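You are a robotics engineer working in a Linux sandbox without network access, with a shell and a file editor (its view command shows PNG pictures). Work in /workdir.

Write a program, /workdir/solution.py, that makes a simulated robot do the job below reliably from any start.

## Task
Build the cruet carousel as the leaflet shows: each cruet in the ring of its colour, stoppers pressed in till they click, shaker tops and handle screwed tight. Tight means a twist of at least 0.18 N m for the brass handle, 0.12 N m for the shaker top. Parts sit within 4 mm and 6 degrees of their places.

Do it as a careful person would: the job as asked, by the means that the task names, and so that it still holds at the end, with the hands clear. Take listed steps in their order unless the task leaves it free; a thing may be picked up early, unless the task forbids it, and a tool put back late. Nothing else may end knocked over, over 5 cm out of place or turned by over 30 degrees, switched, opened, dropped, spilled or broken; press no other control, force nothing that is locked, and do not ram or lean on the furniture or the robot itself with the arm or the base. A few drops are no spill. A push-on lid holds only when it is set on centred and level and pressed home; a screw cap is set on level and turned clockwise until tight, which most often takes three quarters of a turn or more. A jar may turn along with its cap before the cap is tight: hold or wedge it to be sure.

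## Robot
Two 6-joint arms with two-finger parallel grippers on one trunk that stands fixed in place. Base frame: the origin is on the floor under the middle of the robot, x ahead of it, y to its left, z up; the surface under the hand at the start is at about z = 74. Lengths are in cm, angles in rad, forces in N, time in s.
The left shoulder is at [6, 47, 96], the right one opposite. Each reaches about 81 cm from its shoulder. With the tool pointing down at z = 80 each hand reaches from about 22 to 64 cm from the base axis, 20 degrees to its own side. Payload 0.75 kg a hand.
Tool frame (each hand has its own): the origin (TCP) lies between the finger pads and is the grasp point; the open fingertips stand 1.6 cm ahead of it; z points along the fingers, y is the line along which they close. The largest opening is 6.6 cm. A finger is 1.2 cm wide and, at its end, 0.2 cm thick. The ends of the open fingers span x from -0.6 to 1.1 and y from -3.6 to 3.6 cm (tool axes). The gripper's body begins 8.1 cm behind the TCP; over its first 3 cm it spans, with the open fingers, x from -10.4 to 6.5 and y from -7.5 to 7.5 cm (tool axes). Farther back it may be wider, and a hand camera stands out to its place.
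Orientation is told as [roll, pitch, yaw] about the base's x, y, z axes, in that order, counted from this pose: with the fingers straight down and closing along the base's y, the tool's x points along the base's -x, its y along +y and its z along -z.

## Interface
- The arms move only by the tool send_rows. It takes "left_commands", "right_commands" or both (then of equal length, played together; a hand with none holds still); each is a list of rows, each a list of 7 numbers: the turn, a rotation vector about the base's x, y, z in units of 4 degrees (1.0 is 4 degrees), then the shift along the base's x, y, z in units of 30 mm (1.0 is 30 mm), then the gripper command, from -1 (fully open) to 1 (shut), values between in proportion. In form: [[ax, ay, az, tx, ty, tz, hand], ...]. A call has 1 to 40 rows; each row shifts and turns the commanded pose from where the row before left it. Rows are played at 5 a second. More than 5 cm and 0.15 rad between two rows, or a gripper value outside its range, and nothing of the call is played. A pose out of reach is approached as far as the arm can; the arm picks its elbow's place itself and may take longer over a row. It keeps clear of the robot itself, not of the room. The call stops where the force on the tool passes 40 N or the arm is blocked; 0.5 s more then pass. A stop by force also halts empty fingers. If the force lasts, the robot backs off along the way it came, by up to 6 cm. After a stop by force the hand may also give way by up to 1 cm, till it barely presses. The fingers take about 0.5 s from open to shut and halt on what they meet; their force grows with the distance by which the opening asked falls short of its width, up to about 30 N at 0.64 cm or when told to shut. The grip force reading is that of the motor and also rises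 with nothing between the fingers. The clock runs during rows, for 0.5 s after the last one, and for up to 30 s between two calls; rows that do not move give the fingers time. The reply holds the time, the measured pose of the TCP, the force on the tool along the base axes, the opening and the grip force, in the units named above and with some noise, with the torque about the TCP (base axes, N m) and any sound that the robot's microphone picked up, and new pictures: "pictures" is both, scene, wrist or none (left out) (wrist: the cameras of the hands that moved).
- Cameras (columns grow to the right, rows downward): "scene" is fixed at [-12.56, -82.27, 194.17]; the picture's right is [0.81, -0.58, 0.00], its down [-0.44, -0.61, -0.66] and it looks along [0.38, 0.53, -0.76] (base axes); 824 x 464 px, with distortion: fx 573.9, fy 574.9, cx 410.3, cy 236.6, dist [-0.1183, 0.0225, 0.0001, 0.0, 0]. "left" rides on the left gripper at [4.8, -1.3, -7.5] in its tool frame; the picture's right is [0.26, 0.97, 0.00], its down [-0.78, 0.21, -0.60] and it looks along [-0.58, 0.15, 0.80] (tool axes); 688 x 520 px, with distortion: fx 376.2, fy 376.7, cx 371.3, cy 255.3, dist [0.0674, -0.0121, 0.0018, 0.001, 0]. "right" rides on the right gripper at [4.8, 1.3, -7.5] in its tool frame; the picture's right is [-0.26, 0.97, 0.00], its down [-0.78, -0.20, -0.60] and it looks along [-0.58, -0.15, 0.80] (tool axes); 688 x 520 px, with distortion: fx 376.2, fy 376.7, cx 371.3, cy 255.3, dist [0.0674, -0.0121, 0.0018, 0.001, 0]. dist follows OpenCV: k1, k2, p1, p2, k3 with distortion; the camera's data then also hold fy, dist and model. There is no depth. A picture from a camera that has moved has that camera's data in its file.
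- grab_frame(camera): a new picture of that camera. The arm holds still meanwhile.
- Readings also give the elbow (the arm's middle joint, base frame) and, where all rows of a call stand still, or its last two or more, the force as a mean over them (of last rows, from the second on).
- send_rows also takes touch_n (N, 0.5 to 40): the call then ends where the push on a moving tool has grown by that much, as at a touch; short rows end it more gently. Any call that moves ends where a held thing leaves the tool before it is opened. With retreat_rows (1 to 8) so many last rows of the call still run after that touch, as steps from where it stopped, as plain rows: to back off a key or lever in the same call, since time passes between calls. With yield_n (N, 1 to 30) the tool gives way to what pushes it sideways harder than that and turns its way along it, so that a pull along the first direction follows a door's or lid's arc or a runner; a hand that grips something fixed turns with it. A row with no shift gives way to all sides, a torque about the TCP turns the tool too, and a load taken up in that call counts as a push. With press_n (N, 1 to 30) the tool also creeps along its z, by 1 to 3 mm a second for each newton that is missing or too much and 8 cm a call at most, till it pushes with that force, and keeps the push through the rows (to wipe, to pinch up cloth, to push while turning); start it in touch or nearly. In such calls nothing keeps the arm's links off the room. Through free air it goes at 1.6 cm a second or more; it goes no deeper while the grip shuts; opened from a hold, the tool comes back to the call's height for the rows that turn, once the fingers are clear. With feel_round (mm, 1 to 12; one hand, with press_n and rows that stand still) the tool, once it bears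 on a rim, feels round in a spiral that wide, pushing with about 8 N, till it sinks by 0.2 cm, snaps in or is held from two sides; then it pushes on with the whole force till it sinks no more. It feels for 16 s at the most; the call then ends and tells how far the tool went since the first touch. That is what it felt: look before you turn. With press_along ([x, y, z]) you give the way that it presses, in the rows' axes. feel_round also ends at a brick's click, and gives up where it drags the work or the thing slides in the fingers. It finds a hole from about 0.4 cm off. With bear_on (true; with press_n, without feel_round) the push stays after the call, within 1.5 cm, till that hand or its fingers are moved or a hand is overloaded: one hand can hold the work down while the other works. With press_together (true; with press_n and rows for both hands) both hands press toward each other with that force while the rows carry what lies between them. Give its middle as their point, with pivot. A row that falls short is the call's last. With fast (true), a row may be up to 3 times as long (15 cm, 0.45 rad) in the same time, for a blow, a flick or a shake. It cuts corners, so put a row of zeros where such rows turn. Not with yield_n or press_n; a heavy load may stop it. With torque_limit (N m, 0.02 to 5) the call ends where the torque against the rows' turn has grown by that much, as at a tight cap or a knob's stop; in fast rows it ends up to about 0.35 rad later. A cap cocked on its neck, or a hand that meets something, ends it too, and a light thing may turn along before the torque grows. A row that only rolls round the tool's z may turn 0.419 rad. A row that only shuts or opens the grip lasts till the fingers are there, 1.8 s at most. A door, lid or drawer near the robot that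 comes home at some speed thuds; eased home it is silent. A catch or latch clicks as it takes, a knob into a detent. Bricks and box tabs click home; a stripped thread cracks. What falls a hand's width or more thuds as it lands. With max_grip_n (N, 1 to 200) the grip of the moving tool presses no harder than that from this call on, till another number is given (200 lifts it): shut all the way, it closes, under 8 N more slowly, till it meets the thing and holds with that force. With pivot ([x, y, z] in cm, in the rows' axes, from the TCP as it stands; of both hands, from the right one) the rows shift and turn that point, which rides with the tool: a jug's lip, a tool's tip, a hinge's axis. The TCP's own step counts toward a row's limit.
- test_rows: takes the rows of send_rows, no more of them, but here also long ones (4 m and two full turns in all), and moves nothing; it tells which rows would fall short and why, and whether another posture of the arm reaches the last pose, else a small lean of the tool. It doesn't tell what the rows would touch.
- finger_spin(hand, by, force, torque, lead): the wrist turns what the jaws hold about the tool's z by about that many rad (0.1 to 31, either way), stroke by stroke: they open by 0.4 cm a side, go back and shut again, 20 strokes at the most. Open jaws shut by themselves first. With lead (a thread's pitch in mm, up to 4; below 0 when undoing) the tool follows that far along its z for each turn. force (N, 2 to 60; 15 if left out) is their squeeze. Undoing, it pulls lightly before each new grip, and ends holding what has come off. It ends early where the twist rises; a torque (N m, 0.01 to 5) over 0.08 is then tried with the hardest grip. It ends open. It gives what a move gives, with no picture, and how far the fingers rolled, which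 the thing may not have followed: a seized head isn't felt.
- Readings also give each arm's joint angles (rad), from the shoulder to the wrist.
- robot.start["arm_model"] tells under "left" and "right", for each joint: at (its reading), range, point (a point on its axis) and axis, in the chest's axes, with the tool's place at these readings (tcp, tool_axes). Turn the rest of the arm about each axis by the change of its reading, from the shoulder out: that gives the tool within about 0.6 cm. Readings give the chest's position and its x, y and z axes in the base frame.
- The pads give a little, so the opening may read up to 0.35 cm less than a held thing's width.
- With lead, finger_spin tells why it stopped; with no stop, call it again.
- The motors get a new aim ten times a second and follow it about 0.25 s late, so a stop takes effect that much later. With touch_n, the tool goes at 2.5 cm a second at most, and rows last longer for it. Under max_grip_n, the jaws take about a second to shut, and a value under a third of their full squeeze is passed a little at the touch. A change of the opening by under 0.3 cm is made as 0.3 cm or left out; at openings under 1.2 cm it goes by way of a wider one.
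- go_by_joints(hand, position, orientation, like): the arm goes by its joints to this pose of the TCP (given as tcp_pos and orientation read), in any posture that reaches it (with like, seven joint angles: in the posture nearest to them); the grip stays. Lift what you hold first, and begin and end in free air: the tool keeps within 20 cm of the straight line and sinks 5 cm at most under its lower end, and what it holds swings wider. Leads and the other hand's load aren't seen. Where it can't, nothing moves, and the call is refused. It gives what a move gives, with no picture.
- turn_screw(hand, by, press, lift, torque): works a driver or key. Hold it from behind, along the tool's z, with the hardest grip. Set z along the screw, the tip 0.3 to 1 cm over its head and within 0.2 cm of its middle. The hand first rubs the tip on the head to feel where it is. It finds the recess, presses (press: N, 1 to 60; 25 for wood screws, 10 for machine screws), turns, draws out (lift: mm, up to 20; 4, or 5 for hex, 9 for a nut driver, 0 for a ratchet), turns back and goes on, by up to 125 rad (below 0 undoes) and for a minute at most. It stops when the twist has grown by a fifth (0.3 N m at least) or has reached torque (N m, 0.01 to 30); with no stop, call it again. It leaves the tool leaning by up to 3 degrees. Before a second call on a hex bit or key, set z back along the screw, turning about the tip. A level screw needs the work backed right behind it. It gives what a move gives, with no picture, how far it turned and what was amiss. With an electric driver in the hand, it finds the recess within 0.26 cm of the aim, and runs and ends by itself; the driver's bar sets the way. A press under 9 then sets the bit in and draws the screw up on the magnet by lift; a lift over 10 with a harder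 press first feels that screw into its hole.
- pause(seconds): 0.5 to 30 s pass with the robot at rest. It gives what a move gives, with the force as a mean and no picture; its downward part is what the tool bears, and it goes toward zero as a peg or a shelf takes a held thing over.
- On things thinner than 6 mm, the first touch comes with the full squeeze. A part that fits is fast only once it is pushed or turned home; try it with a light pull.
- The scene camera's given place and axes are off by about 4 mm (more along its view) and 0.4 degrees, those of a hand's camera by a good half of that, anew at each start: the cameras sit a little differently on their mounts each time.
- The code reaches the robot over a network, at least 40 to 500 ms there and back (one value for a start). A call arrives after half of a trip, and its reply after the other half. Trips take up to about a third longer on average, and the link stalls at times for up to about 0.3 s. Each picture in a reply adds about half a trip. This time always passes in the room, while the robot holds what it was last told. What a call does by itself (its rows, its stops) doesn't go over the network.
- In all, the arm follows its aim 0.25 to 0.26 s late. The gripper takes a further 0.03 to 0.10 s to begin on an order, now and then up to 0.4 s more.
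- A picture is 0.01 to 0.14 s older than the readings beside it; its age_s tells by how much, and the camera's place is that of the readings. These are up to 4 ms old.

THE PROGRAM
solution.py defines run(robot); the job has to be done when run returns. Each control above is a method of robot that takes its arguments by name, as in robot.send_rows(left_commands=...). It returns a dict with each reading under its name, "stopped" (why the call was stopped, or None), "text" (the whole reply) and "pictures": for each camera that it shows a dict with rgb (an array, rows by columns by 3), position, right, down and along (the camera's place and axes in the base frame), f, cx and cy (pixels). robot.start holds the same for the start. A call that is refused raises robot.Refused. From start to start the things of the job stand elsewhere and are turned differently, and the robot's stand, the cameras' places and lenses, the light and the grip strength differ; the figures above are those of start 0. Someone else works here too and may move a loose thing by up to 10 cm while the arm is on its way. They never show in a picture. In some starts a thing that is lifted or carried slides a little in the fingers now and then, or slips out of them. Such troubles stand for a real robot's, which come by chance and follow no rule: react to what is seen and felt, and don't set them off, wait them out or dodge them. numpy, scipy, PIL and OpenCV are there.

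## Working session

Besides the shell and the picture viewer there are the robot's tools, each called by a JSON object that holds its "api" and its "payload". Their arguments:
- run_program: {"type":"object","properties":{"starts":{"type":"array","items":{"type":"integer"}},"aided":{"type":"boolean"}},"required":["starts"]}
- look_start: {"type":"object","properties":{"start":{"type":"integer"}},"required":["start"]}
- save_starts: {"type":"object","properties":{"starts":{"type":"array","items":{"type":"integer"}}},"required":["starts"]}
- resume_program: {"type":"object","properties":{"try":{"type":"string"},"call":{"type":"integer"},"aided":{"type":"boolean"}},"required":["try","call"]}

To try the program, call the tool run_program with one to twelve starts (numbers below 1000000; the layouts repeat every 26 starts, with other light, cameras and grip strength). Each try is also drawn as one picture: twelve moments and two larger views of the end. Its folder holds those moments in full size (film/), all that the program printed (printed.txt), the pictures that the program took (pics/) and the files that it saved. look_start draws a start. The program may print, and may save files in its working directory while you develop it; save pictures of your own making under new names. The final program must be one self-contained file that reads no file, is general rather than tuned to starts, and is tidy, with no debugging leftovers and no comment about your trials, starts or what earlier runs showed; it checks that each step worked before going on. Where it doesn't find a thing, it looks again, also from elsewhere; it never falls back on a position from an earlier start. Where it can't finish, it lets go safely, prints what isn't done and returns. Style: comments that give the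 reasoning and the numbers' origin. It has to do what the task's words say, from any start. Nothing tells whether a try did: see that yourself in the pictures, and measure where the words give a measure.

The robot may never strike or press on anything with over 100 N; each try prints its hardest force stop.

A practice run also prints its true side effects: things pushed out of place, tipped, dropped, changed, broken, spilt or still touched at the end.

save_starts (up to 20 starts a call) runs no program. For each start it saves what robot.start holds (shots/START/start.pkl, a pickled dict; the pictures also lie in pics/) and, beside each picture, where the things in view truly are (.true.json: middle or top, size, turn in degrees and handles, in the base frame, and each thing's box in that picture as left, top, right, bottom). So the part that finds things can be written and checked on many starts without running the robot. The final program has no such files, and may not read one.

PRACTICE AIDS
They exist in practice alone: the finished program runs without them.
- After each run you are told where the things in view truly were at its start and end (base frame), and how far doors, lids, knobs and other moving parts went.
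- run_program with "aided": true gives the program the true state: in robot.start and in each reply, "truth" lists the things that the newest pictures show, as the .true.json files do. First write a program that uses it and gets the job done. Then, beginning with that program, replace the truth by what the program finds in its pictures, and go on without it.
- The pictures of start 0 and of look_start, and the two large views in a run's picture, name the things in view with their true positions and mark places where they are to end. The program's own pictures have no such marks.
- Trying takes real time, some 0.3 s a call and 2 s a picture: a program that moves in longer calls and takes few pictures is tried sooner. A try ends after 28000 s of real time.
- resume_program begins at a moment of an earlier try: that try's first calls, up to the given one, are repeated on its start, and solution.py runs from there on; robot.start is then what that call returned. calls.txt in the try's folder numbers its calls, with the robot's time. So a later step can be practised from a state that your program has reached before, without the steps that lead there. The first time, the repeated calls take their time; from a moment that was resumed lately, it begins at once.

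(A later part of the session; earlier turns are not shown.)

```bash
cd /workdir; ls -la . src dev; wc -l src/*
```

```text
.:
total 172
drwxr-xr-x 10 agent agent   4096 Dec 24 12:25 .
drwxr-xr-x 22 root  root    4096 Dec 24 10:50 ..
drwxr-xr-x  2 agent agent   4096 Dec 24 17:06 __pycache__
drwxr-xr-x  3 agent agent   4096 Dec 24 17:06 dev
drwxr-xr-x  2 agent agent   4096 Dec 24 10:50 pics
drwxr-xr-x 43 agent agent   4096 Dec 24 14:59 runs
drwxr-xr-x 28 agent agent   4096 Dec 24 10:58 shots
-rw-r--r--  1 agent agent 130751 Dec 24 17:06 solution.py
drwxr-xr-x  2 agent agent   4096 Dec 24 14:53 src
drwxr-xr-x  3 agent agent   4096 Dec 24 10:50 start0
drwxr-xr-x  2 agent agent   4096 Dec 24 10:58 v

dev:
total 1796
drwxr-xr-x  3 agent agent   4096 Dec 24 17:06 .
drwxr-xr-x 10 agent agent   4096 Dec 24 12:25 ..
-rw-r--r--  1 agent agent   4501 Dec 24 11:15 ba0.py
-rwxr-xr-x  1 agent agent    106 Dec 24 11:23 build.sh
-rw-r--r--  1 agent agent   4304 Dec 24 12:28 cache1.pkl
-rw-r--r--  1 agent agent   4249 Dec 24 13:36 cache24.pkl
-rw-r--r--  1 agent agent 263036 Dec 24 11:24 cal0.pkl
-rw-r--r--  1 agent agent    389 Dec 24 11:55 cal0b.pkl
-rw-r--r--  1 agent agent 434990 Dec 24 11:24 cal3.pkl
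-rw-r--r--  1 agent agent 351684 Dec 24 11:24 cal9.pkl
-rw-r--r--  1 agent agent   1198 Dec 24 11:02 cam0.py
-rwxr-xr-x  1 agent agent    273 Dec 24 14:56 dev.sh
-rw-r--r--  1 agent agent    993 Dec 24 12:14 devrun.py
-rw-r--r--  1 agent agent   1297 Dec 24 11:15 err0.py
-rw-r--r--  1 agent agent   3143 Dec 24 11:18 err1.py
-rw-r--r--  1 agent agent   1420 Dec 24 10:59 ex1.py
-rw-r--r--  1 agent agent   1021 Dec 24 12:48 ex10.py
-rw-r--r--  1 agent agent   1108 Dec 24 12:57 ex11.py
-rw-r--r--  1 agent agent    641 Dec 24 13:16 ex12.py
-rw-r--r--  1 agent agent   1596 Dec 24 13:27 ex13.py
-rw-r--r--  1 agent agent   1124 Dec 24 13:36 ex14.py
-rw-r--r--  1 agent agent   1474 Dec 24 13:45 ex15.py
-rw-r--r--  1 agent agent   1121 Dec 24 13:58 ex16.py
-rw-r--r--  1 agent agent   1465 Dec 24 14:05 ex17.py
-rw-r--r--  1 agent agent   1130 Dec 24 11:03 ex2.py
-rw-r--r--  1 agent agent   1249 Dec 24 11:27 ex3.py
-rw-r--r--  1 agent agent   1658 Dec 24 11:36 ex4.py
-rw-r--r--  1 agent agent   1299 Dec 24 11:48 ex5.py
-rw-r--r--  1 agent agent   1587 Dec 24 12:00 ex6.py
-rw-r--r--  1 agent agent    973 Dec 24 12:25 ex7.py
-rw-r--r--  1 agent agent   1644 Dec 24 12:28 ex8.py
-rw-r--r--  1 agent agent    762 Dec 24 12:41 ex9.py
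-rw-r--r--  1 agent agent   1842 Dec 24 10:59 ex_lib.py
-rw-r--r--  1 agent agent   6922 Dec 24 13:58 exlib.py
-rwxr-xr-x  1 agent agent    136 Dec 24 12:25 go.sh
-rw-r--r--  1 agent agent   1805 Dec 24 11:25 heat.py
-rw-r--r--  1 agent agent    604 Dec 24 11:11 kin0.py
-rw-r--r--  1 agent agent 123073 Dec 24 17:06 lib.py
-rw-r--r--  1 agent agent    923 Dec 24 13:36 mkcache.py
-rw-r--r--  1 agent agent    714 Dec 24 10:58 mont.py
-rw-r--r--  1 agent agent   4875 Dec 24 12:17 prof.py
-rw-r--r--  1 agent agent   1229 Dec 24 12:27 sf.py
drwxr-xr-x  2 agent agent   4096 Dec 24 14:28 src_old1
-rw-r--r--  1 agent agent   1025 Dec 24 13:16 stiff.py
-rw-r--r--  1 agent agent      3 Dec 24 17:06 stop
-rw-r--r--  1 agent agent   1326 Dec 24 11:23 t1.py
-rw-r--r--  1 agent agent   1209 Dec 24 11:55 t10.py
-rw-r--r--  1 agent agent   1330 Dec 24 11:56 t11.py
-rw-r--r--  1 agent agent    791 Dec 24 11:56 t12.py
-rw-r--r--  1 agent agent    788 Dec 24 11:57 t13.py
-rw-r--r--  1 agent agent    393 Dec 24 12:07 t14.py
-rw-r--r--  1 agent agent    826 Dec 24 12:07 t15.py
-rw-r--r--  1 agent agent   1274 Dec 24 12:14 t16.py
-rw-r--r--  1 agent agent   3046 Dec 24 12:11 t17.py
-rw-r--r--  1 agent agent   4813 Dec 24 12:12 t18.py
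-rw-r--r--  1 agent agent    474 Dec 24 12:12 t19.py
-rw-r--r--  1 agent agent    475 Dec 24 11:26 t2.py
-rw-r--r--  1 agent agent    977 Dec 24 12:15 t20.py
-rw-r--r--  1 agent agent    312 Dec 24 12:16 t21.py
-rw-r--r--  1 agent agent    414 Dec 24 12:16 t22.py
-rw-r--r--  1 agent agent    555 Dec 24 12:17 t23.py
-rw-r--r--  1 agent agent    703 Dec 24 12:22 t24.py
-rw-r--r--  1 agent agent    846 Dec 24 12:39 t25.py
-rw-r--r--  1 agent agent    409 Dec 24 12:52 t26.py
-rw-r--r--  1 agent agent    233 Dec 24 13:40 t27.py
-rw-r--r--  1 agent agent   1193 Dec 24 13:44 t28.py
-rw-r--r--  1 agent agent    406 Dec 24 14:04 t29.py
-rw-r--r--  1 agent agent   1076 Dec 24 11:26 t3.py
-rw-r--r--  1 agent agent    503 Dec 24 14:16 t30.py
-rw-r--r--  1 agent agent   1367 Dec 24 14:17 t31.py
-rw-r--r--  1 agent agent   1479 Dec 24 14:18 t32.py
-rw-r--r--  1 agent agent    730 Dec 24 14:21 t33.py
-rw-r--r--  1 agent agent   1089 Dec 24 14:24 t34.py
-rw-r--r--  1 agent agent   1254 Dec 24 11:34 t4.py
-rw-r--r--  1 agent agent    749 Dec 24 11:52 t5.py
-rw-r--r--  1 agent agent    251 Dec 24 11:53 t6.py
-rw-r--r--  1 agent agent    425 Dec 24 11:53 t7.py
-rw-r--r--  1 agent agent    861 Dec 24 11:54 t8.py
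-rw-r--r--  1 agent agent    933 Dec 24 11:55 t9.py
-rw-r--r--  1 agent agent   3888 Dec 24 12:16 tools.py
-rw-r--r--  1 agent agent    631 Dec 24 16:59 tr.py
-rw-r--r--  1 agent agent 269803 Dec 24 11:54 tr0b.pkl
-rw-r--r--  1 agent agent   1690 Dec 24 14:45 u1.py
-rw-r--r--  1 agent agent    832 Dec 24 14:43 u2.py
-rw-r--r--  1 agent agent    922 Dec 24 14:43 u3.py
-rw-r--r--  1 agent agent    377 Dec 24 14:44 u4.py
-rw-r--r--  1 agent agent   1650 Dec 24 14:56 u5.py
-rw-r--r--  1 agent agent   2555 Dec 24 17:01 v.py
-rw-r--r--  1 agent agent   1185 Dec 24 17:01 w1.py
-rw-r--r--  1 agent agent   1517 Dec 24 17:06 w2.py
-rw-r--r--  1 agent agent   7678 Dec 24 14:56 wrap.py
-rw-r--r--  1 agent agent    724 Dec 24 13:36 zz.py

src:
total 160
drwxr-xr-x  2 agent agent  4096 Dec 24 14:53 .
drwxr-xr-x 10 agent agent  4096 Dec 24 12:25 ..
-rw-r--r--  1 agent agent  6189 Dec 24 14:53 a_kin.py
-rw-r--r--  1 agent agent  7549 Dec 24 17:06 b_view.py
-rw-r--r--  1 agent agent  4950 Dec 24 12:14 c_calib.py
-rw-r--r--  1 agent agent 16993 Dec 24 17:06 d_shape.py
-rw-r--r--  1 agent agent  3253 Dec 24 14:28 e_parts.py
-rw-r--r--  1 agent agent 13287 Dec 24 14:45 f_find.py
-rw-r--r--  1 agent agent 13321 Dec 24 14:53 g_arm.py
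-rw-r--r--  1 agent agent  4992 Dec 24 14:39 h_plan.py
-rw-r--r--  1 agent agent  8274 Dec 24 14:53 i_work.py
-rw-r--r--  1 agent agent  9902 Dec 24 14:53 j_scout.py
-rw-r--r--  1 agent agent  6175 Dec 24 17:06 k_carousel.py
-rw-r--r--  1 agent agent 10734 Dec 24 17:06 l_hands.py
-rw-r--r--  1 agent agent 10477 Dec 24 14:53 m_turn.py
-rw-r--r--  1 agent agent  6977 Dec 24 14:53 z_run.py
   155 src/a_kin.py
   147 src/b_view.py
    95 src/c_calib.py
   306 src/d_shape.py
    60 src/e_parts.py
   255 src/f_find.py
   283 src/g_arm.py
   116 src/h_plan.py
   155 src/i_work.py
   169 src/j_scout.py
   127 src/k_carousel.py
   202 src/l_hands.py
   195 src/m_turn.py
   145 src/z_run.py
  2410 total
```

```bash
cd /workdir; cat src/a_kin.py src/b_view.py src/c_calib.py
```

```text
import itertools
import math

import cv2
import numpy as np
from scipy import sparse
from scipy.optimize import linear_sum_assignment
from scipy.spatial import ConvexHull, cKDTree
from scipy.spatial.transform import Rotation

X_AXIS, Y_AXIS, UP = np.eye(3)
TOOL_DOWN = np.diag([-1.0, 1.0, -1.0])  # tool axes at roll = pitch = yaw = 0


def turn(vector):
    """Rotation matrix of a rotation vector."""
    return cv2.Rodrigues(np.asarray(vector, float))[0]


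def turn_of(matrix):
    """Rotation vector of a rotation matrix."""
    return Rotation.from_matrix(matrix).as_rotvec()


def skew(v):
    """Cross-product matrices of an array of vectors."""
    m = np.zeros(v.shape[:-1] + (3, 3))
    m[..., 0, 1], m[..., 0, 2], m[..., 1, 2] = -v[..., 2], v[..., 1], -v[..., 0]
    return m - np.swapaxes(m, -1, -2)


def unit(v):
    return v / np.maximum(np.linalg.norm(v, axis=-1, keepdims=True), 1e-9)


def wrap(angle):
    return (angle + math.pi) % (2 * math.pi) - math.pi


def heading(angle):
    return np.array([math.cos(angle), math.sin(angle), 0.0])


def attitude(yaw, lean=0.0):
    """Tool axes with the fingers leaning from the vertical towards the heading yaw.

    The line along which the fingers close stays level, so an upright part is gripped square.
    """
    return turn(UP * yaw) @ turn([0.0, -lean, 0.0]) @ TOOL_DOWN


class Pose:
    """A place p (cm) and axes R (columns)."""

    def __init__(self, p, R=None):
        self.p = np.array(p, float)
        self.R = np.eye(3) if R is None else np.array(R, float)

    def __matmul__(self, other):
        return Pose(self.p + self.R @ other.p, self.R @ other.R)

    def inverse(self):
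        return Pose(-self.R.T @ self.p, self.R.T)

    def apply(self, points):
        return np.asarray(points) @ self.R.T + self.p

    def local(self, points):
        return (np.asarray(points) - self.p) @ self.R

    def shifted(self, by):
        return Pose(self.p + by, self.R)

    def moved(self, twist):
        """Shifted by twist[:3] and turned about its own origin by twist[3:] (base axes)."""
        return Pose(self.p + twist[:3], turn(twist[3:]) @ self.R)

    def twist_to(self, other):
        return np.r_[other.p - self.p, turn_of(other.R @ self.R.T)]

    def tilt(self):
        return math.acos(min(1.0, self.R[2, 2]))


class Chain:
    """One arm's geometry, and the errors of its readings once they are calibrated.

    The errors are a constant offset in each joint, a small shift and turn of the hand camera on
    its mount, and a small shift and tilt of the arm's base.
    """

    JOINTS = [0, 1, 3, 4, 5, 6]  # the third of the seven readings is a fixed dummy
    # Their spread before calibration (cm, rad), from the robot's description: "2 to 6 degrees" at the
    # wrist, "some millimetres" in place, and 0.2 cm and 0.2 degrees for the camera, more along its view.
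    SPREAD = np.r_[[0.015] * 3, [0.05] * 3, 0.17, 0.17, 0.33, [0.003] * 3, [0.5] * 3, [0.006] * 2]

    def __init__(self, start, side):
        model = start["arm_model"][side]
        chest = Pose(start["chest position"])
        self.axes = unit(np.array(model["axis"], float)[self.JOINTS])
        self.points = chest.apply(np.array(model["point"], float)[self.JOINTS])
        self.tool = Pose(chest.apply(model["tcp"]), Rotation.from_matrix(np.array(model["tool_axes"]).T).as_matrix())
        self.limits = np.array(model["range"])[self.JOINTS]
        # Refer everything to the posture with all joints at zero: the arm straight up.
        self.tool, self.axes, self.points = self.frames(-np.array(model["at"])[self.JOINTS])
        self.shoulder = self.points[1]
        self.errors = np.zeros(len(self.SPREAD))
        self.white = np.full(3, 255.0)  # what its camera reads for a white surface

    def frames(self, q):
        """The tool's pose and each joint's axis and point at the joint angles q."""
        at = Pose(np.zeros(3))
        axes, points = [], []
        for axis, point, angle in zip(self.axes, self.points, q):
            axes.append(at.R @ axis)
            points.append(at.apply(point))
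            R = turn(axis * angle)
            at = at @ Pose(point - R @ point, R)
        return at @ self.tool, np.array(axes), np.array(points)

    def jacobian(self, q, point=None):
        tool, axes, points = self.frames(q)
        return np.r_[np.cross(axes, (tool.p if point is None else point) - points).T, axes.T]

    def solve(self, pose):
        """Joint angles (elbow up, wrist bent down) for a tool pose; None if out of reach."""
        upper, fore = self.points[2] - self.shoulder, self.points[4] - self.points[2]
        a, b = np.linalg.norm(upper), np.linalg.norm(fore)
        w = pose.p - pose.R[:, 2] * np.linalg.norm(self.tool.p - self.points[4]) - self.shoulder
        d = np.linalg.norm(w)
        if not 12.0 < d < a + b:
            return None
        crank = math.atan2(upper[0], upper[2])
        bend = math.acos((d * d - a * a - b * b) / (2 * a * b))
        swing = math.atan2(w[1], w[0])
        lift = math.atan2(math.hypot(w[0], w[1]), w[2]) - math.atan2(b * math.sin(bend), a + b * math.cos(bend))
        M = (turn(UP * swing) @ turn([0.0, lift + bend, 0.0])).T @ pose.R
        q = np.array([swing, lift - crank, bend + crank, math.atan2(M[1, 2], M[0, 2]),
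                      math.acos(np.clip(M[2, 2], -1, 1)), math.atan2(M[2, 1], -M[2, 0])])
        q *= np.round(self.axes.sum(axis=1))  # the left arm counts some joints the other way
        for _ in range(2):  # the model's axes are not exactly square: polish
            q = q + np.linalg.lstsq(self.jacobian(q), self.frames(q)[0].twist_to(pose), rcond=1e-4)[0]
        return q

    def base(self):
        """The rigid motion that takes the arm from where it should stand to where it does."""
        R = turn([*self.errors[15:17], 0.0])
        return Pose(self.errors[12:15] + self.shoulder - R @ self.shoulder, R)

    def true_pose(self, q):
        return self.base() @ self.frames(q + self.errors[:6])[0]

    def correction(self, q):
        """The rigid motion that takes the hand from where it is read to where it is."""
        return self.true_pose(q) @ self.frames(q)[0].inverse()


class Block:
    """A convex piece of the hand, lofted through rectangles (x0, x1, y0, y1, z)."""

    def __init__(self, spacing, *slices):
        corners = [(x, y, z) for x0, x1, y0, y1, z in slices for x in (x0, x1) for y in (y0, y1)]
        self.planes = np.unique(ConvexHull(corners).equations.round(5), axis=0)
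        points = []
        for a, b in zip(np.array(slices), np.array(slices[1:])):
            for x0, x1, y0, y1, z in np.linspace(a, b, int(abs(b[4] - a[4]) / spacing) + 2):
                xs, ys = (np.linspace(u, v, int((v - u) / spacing) + 2) for u, v in ((x0, x1), (y0, y1)))
                points += [(x, y, z) for x in xs for y in ys if x in (x0, x1) or y in (y0, y1) or z == slices[0][4]]
        self.points = np.array(points)


# The hand in tool axes (cm). A finger's y counts outward from its pad: a blade that widens from
# the tip, then its thick root. Finger sizes are read off the hand camera's pictures; those of the
# palm, the camera's stalk and the housing opposite to it are from the robot's description.
PAD_X, TIP_Z = 0.35, 1.6
FINGER = [Block(0.6, (-0.25, 0.95, 0.0, 0.2, TIP_Z), (-1.7, 2.7, 0.2, 2.0, -4.8)),
          Block(1.2, (-1.7, 2.7, 0.3, 2.2, -4.8), (-2.3, 3.2, 0.4, 2.2, -5.5), (-2.3, 3.2, 0.4, 2.2, -6.4),
                (-1.8, 1.8, 0.4, 2.2, -8.1))]
BODY = [Block(1.6, (-2.8, 2.8, -7.5, 7.5, -8.1), (-3.5, 3.5, -7.5, 7.5, -11.5)),
        Block(2.5, (-3.5, 3.5, -3.5, 3.5, -11.5), (-3.5, 3.5, -3.5, 3.5, -23.0)),
        Block(1.2, (2.5, 6.5, -2.8, 2.8, -6.6), (2.5, 6.5, -2.8, 2.8, -10.5)),
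        Block(1.8, (-10.4, -2.8, -2.8, 2.8, -10.0), (-10.4, -2.8, -2.8, 2.8, -16.0))]


def finger_hulls(opening):
    return [np.c_[block.planes[:, :3] * [1.0, sign, 1.0], block.planes[:, 3] - block.planes[:, 1] * opening / 2]
            for sign in (1.0, -1.0) for block in FINGER]


def hand_hulls(opening):
    return finger_hulls(opening) + [block.planes for block in BODY]


def finger_points(opening):
    one = np.concatenate([block.points for block in FINGER]) + [0.0, opening / 2, 0.0]
    return np.r_[one, one * [1.0, -1.0, 1.0]]


BODY_POINTS = np.concatenate([block.points for block in BODY])


def hull_blocks(planes, points, eye, margin):
    """Whether the sight lines from points to eye pass through the hull, grown by margin."""
    a = points @ planes[:, :3].T + planes[:, 3] - margin
    b = eye @ planes[:, :3].T + planes[:, 3] - margin
    with np.errstate(divide="ignore", invalid="ignore"):
        t = a / (a - b)
    enter = np.where(a > 0, np.where(b > 0, 2.0, t), 0.0).max(axis=1)
    leave = np.where((a <= 0) & (b > 0), t, 1.0).min(axis=1)
    return enter < leave


class View:
    """A picture with its camera; the camera's pose follows the arm's calibration."""

    def __init__(self, picture, chain, q, tool, opening):
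        self.rgb = np.ascontiguousarray(picture["rgb"][:, :, :3])
        axes = np.array([picture["right"], picture["down"], picture["along"]], float).T
        self.read = Pose(picture["position"], Rotation.from_matrix(axes).as_matrix())
        self.focal = np.array([picture["f"], picture.get("fy", picture["f"])], float)
        self.centre = np.array([picture["cx"], picture["cy"]], float)
        self.dist = np.array(picture.get("dist", np.zeros(5)), float)
        self.chain, self.q, self.read_tool, self.opening = chain, q, tool, opening
        self.size = np.array(self.rgb.shape[1::-1])
        self.smooth = cv2.GaussianBlur(self.rgb, (0, 0), 0.8)  # against the grain
        self.other_hands = []  # (pose, hulls) of a hand that works in this view
        self._clear = None
        self.update()

    def update(self):
        fix = self.chain.correction(self.q)
        self.tool = fix @ self.read_tool
        self.pose = fix @ self.read @ Pose(self.chain.errors[6:9], turn(self.chain.errors[9:12]))

    def shift(self, by):
        self.tool, self.pose = self.tool.shifted(by), self.pose.shifted(by)

    def by_errors(self):
        """How the camera's pose (shift, turn) changes with each of the arm's errors."""
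        joints = self.chain.jacobian(self.q + self.chain.errors[:6], self.pose.p)
        base = np.block([[np.eye(3), -skew(self.pose.p - self.chain.shoulder)], [np.zeros((3, 3)), np.eye(3)]])
        return np.c_[joints, np.kron(np.eye(2), self.pose.R), base[:, :5]]

    def project(self, points):
        """Pixels of base-frame points; those behind or far beside the camera land off the picture."""
        c = self.pose.local(points)
        depth = np.maximum(c[..., 2], 1e-3)
        x, y = np.clip(c[..., 0] / depth, -1.6, 1.6), np.clip(c[..., 1] / depth, -1.6, 1.6)
        k1, k2, p1, p2 = self.dist[:4]
        r2 = x * x + y * y
        gain = 1 + r2 * (k1 + k2 * r2)
        u = x * gain + 2 * p1 * x * y + p2 * (r2 + 2 * x * x)
        v = y * gain + p1 * (r2 + 2 * y * y) + 2 * p2 * x * y
        return np.stack([u, v], -1) * self.focal + self.centre

    def by_point(self, points):
        """Change of the pixels with the points (n x 2 x 3); the slight distortion is left out."""
        c = self.pose.local(points)
        J = np.zeros((len(c), 2, 3))
        J[:, 0, 0] = J[:, 1, 1] = 1 / c[:, 2]
        J[:, :, 2] = -c[:, :2] / c[:, 2:] ** 2
        return (J * self.focal[:, None]) @ self.pose.R.T

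    def rays(self, pixels):
        K = np.array([[self.focal[0], 0, self.centre[0]], [0, self.focal[1], self.centre[1]], [0, 0, 1]])
        flat = cv2.undistortPoints(np.asarray(pixels, float).reshape(-1, 1, 2), K, self.dist).reshape(-1, 2)
        return unit(np.c_[flat, np.ones(len(flat))]) @ self.pose.R.T

    def on_level(self, pixels, z):
        d = self.rays(pixels)
        return self.pose.p + d * ((z - self.pose.p[2]) / np.minimum(d[:, 2], -1e-3))[:, None]

    def may_show(self, centre, size):
        """Whether any of a sphere lies in the field of view, near enough to be measured."""
        x, y, z = self.pose.local(centre)
        return abs(x) < z + 1.5 * size and abs(y) < 0.7 * z + 1.3 * size and math.hypot(x, y, z) < 42.0 + size

    def in_sight(self, points, margin=0.1):
        """Whether points lie in the picture and not behind the fingers."""
        pixels = self.project(points)
        seen = ((pixels > 3) & (pixels < self.size - 4)).all(axis=1)
        hands = [(self.tool, finger_hulls(self.opening))] + self.other_hands
        for tool, hulls in hands if seen.any() else ():
            local, eye = tool.local(points[seen]), tool.local(self.pose.p)
            seen[seen] = ~np.any([hull_blocks(planes, local, eye, margin) for planes in hulls], axis=0)
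        return seen

    def clear_at(self, pixels):
        """Like in_sight, but quick and coarse: by pixels, for things beyond the fingers."""
        if self._clear is None:
            grid = np.mgrid[0:self.size[1]:4, 0:self.size[0]:4][::-1].transpose(1, 2, 0)
            seen = self.in_sight(self.pose.p + 30.0 * self.rays(grid + 0.0), 0.2)
            self._clear = cv2.erode(seen.reshape(grid.shape[:2]).astype(np.float32), np.ones((3, 3)))
        return cv2.remap(self._clear, pixels / 4, None, cv2.INTER_NEAREST)

    def sample(self, pixels):
        """Colours at pixels."""
        flat = pixels.reshape(-1, 2).astype(np.float32)
        rows = -(-len(flat) // 1000)  # remap takes maps of limited width only
        grid = np.resize(flat, (rows, 1000, 2))
        colours = cv2.remap(self.smooth, grid, None, cv2.INTER_LINEAR, borderMode=cv2.BORDER_REPLICATE)
        return colours.reshape(-1, 3)[:len(flat)].reshape(pixels.shape[:-1] + (3,)).astype(np.float32)


def find_features(view):
    """SIFT features of a view that are clear of the fingers: (pixels, descriptors, spread in px)."""
    grey = cv2.cvtColor(view.rgb, cv2.COLOR_RGB2GRAY)
    grey = cv2.convertScaleAbs(grey, alpha=220.0 / max(np.percentile(grey, 99), 40.0))
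    keys, marks = cv2.SIFT_create(1800, contrastThreshold=0.012).detectAndCompute(grey, None)
    if len(keys) < 20:
        return np.zeros((0, 2)), np.zeros((0, 128), np.float32), np.zeros(0)
    pixels = np.array([k.pt for k in keys]) - 0.25  # SIFT's doubled picture shifts them by a quarter pixel
    free = view.in_sight(view.pose.p + 30.0 * view.rays(pixels), 0.25)
    marks = np.sqrt(marks / np.maximum(marks.sum(axis=1, keepdims=True), 1.0))
    spread = 0.5 * np.clip(np.array([k.size for k in keys]) / 4, 1, 4)
    return pixels[free], marks[free], spread[free]


def feature_tracks(views):
    """Features matched over three or more views: (view index, point index, pixel, spread, points)."""
    features = [find_features(view) for view in views]
    rays = [view.rays(f[0]) if len(f[0]) else None for view, f in zip(views, features)]
    parent = {}

    def root(key):
        while parent.setdefault(key, key) != key:
            key = parent[key]
        return key

    for i, j in ((i, j) for i in range(len(views)) for j in range(i)):
        if rays[i] is None or rays[j] is None:
            continue
        likeness = features[i][1] @ features[j][1].T
        rows = np.arange(len(likeness))
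        best = likeness.argmax(axis=1)
        mutual = likeness.argmax(axis=0)[best] == rows
        first = likeness[rows, best]
        likeness[rows, best] = 0
        a = rows[mutual & (1 - first < 0.6 * (1 - likeness.max(axis=1)))]  # Lowe's ratio, squared
        if len(a) < 15:
            continue
        flat = [(r @ v.pose.R) for r, v in ((rays[i][a], views[i]), (rays[j][best[a]], views[j]))]
        flat = [f[:, :2] / f[:, 2:] for f in flat]
        agree = cv2.findEssentialMat(flat[0], flat[1], np.eye(3), cv2.RANSAC, 0.999, 1.0 / views[i].focal[0])[1]
        if agree is not None and agree.sum() >= 12:
            for k in a[agree.ravel() > 0]:
                parent[root((i, k))] = root((j, best[k]))
    groups = {}
    for key in list(parent):
        groups.setdefault(root(key), []).append(key)
    seen, points = [], []
    for group in groups.values():
        if len(group) < 3 or len({i for i, _ in group}) < len(group):
            continue
        d = np.array([rays[i][k] for i, k in group])
        eyes = np.array([views[i].pose.p for i, _ in group])
        across = np.eye(3) - d[:, :, None] * d[:, None, :]
        if np.linalg.eigvalsh(across.sum(axis=0))[0] < 0.01:
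            continue
        point = np.linalg.solve(across.sum(axis=0), np.einsum("nij,nj->i", across, eyes))
        # The readings are off by up to some 6 degrees; a ray that misses by more is a wrong match.
        if 66.0 < point[2] < 110.0 and (np.sum(unit(point - eyes) * d, axis=1) > math.cos(0.13)).all():
            seen += [(i, len(points), *features[i][0][k], features[i][2][k]) for i, k in group]
            points.append(point)
    seen = np.array(seen).reshape(-1, 5)
    return seen[:, 0].astype(int), seen[:, 1].astype(int), seen[:, 2:4], seen[:, 4], np.array(points)


def feature_equations(views, chains, tracks, scale):
    """Normal equations (H, g) of the arms' errors from the tracks, with the points eliminated.

    Also returns a function that moves the points once the errors' step is known, and the share
    of the observations that fit. Misses beyond scale (in spreads) count less and less.
    """
    which, point, pixel, spread, points = tracks
    n, each = len(which), len(Chain.SPREAD)
    miss, by_point, by_error = np.zeros((n, 2)), np.zeros((n, 2, 3)), np.zeros((n, 2, each * len(chains)))
    for i, view in enumerate(views):
        own = np.flatnonzero(which == i)
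        X = points[point[own]]
        miss[own] = view.project(X) - pixel[own]
        by_point[own] = J = view.by_point(X)
        k = each * chains.index(view.chain)
        by_error[own, :, k:k + each] = np.concatenate([-J, J @ skew(X - view.pose.p)], axis=2) @ view.by_errors()
    size = np.linalg.norm(miss, axis=1) / spread
    weight = 1 / (spread ** 2 * (1 + (size / scale) ** 2))
    gather = sparse.csr_matrix((weight, (point, np.arange(n))), shape=(len(points), n))
    both = np.concatenate([by_point, by_error, miss[:, :, None]], axis=2)
    sums = (gather @ np.einsum("nia,nib->nab", by_point, both).reshape(n, -1)).reshape(len(points), 3, -1)
    solved = np.linalg.solve(sums[:, :, :3] + 1e-4 * np.eye(3), sums[:, :, 3:])
    rest = both[:, :, 3:].reshape(2 * n, -1)
    system = rest.T @ (rest * np.repeat(weight, 2)[:, None]) - np.einsum("pia,pib->ab", sums[:, :, 3:], solved)

    def follow(step):
        points[:] -= solved @ np.r_[step, 1.0]

    return system[:-1, :-1], system[:-1, -1], follow, float(np.mean(size < 3))
```

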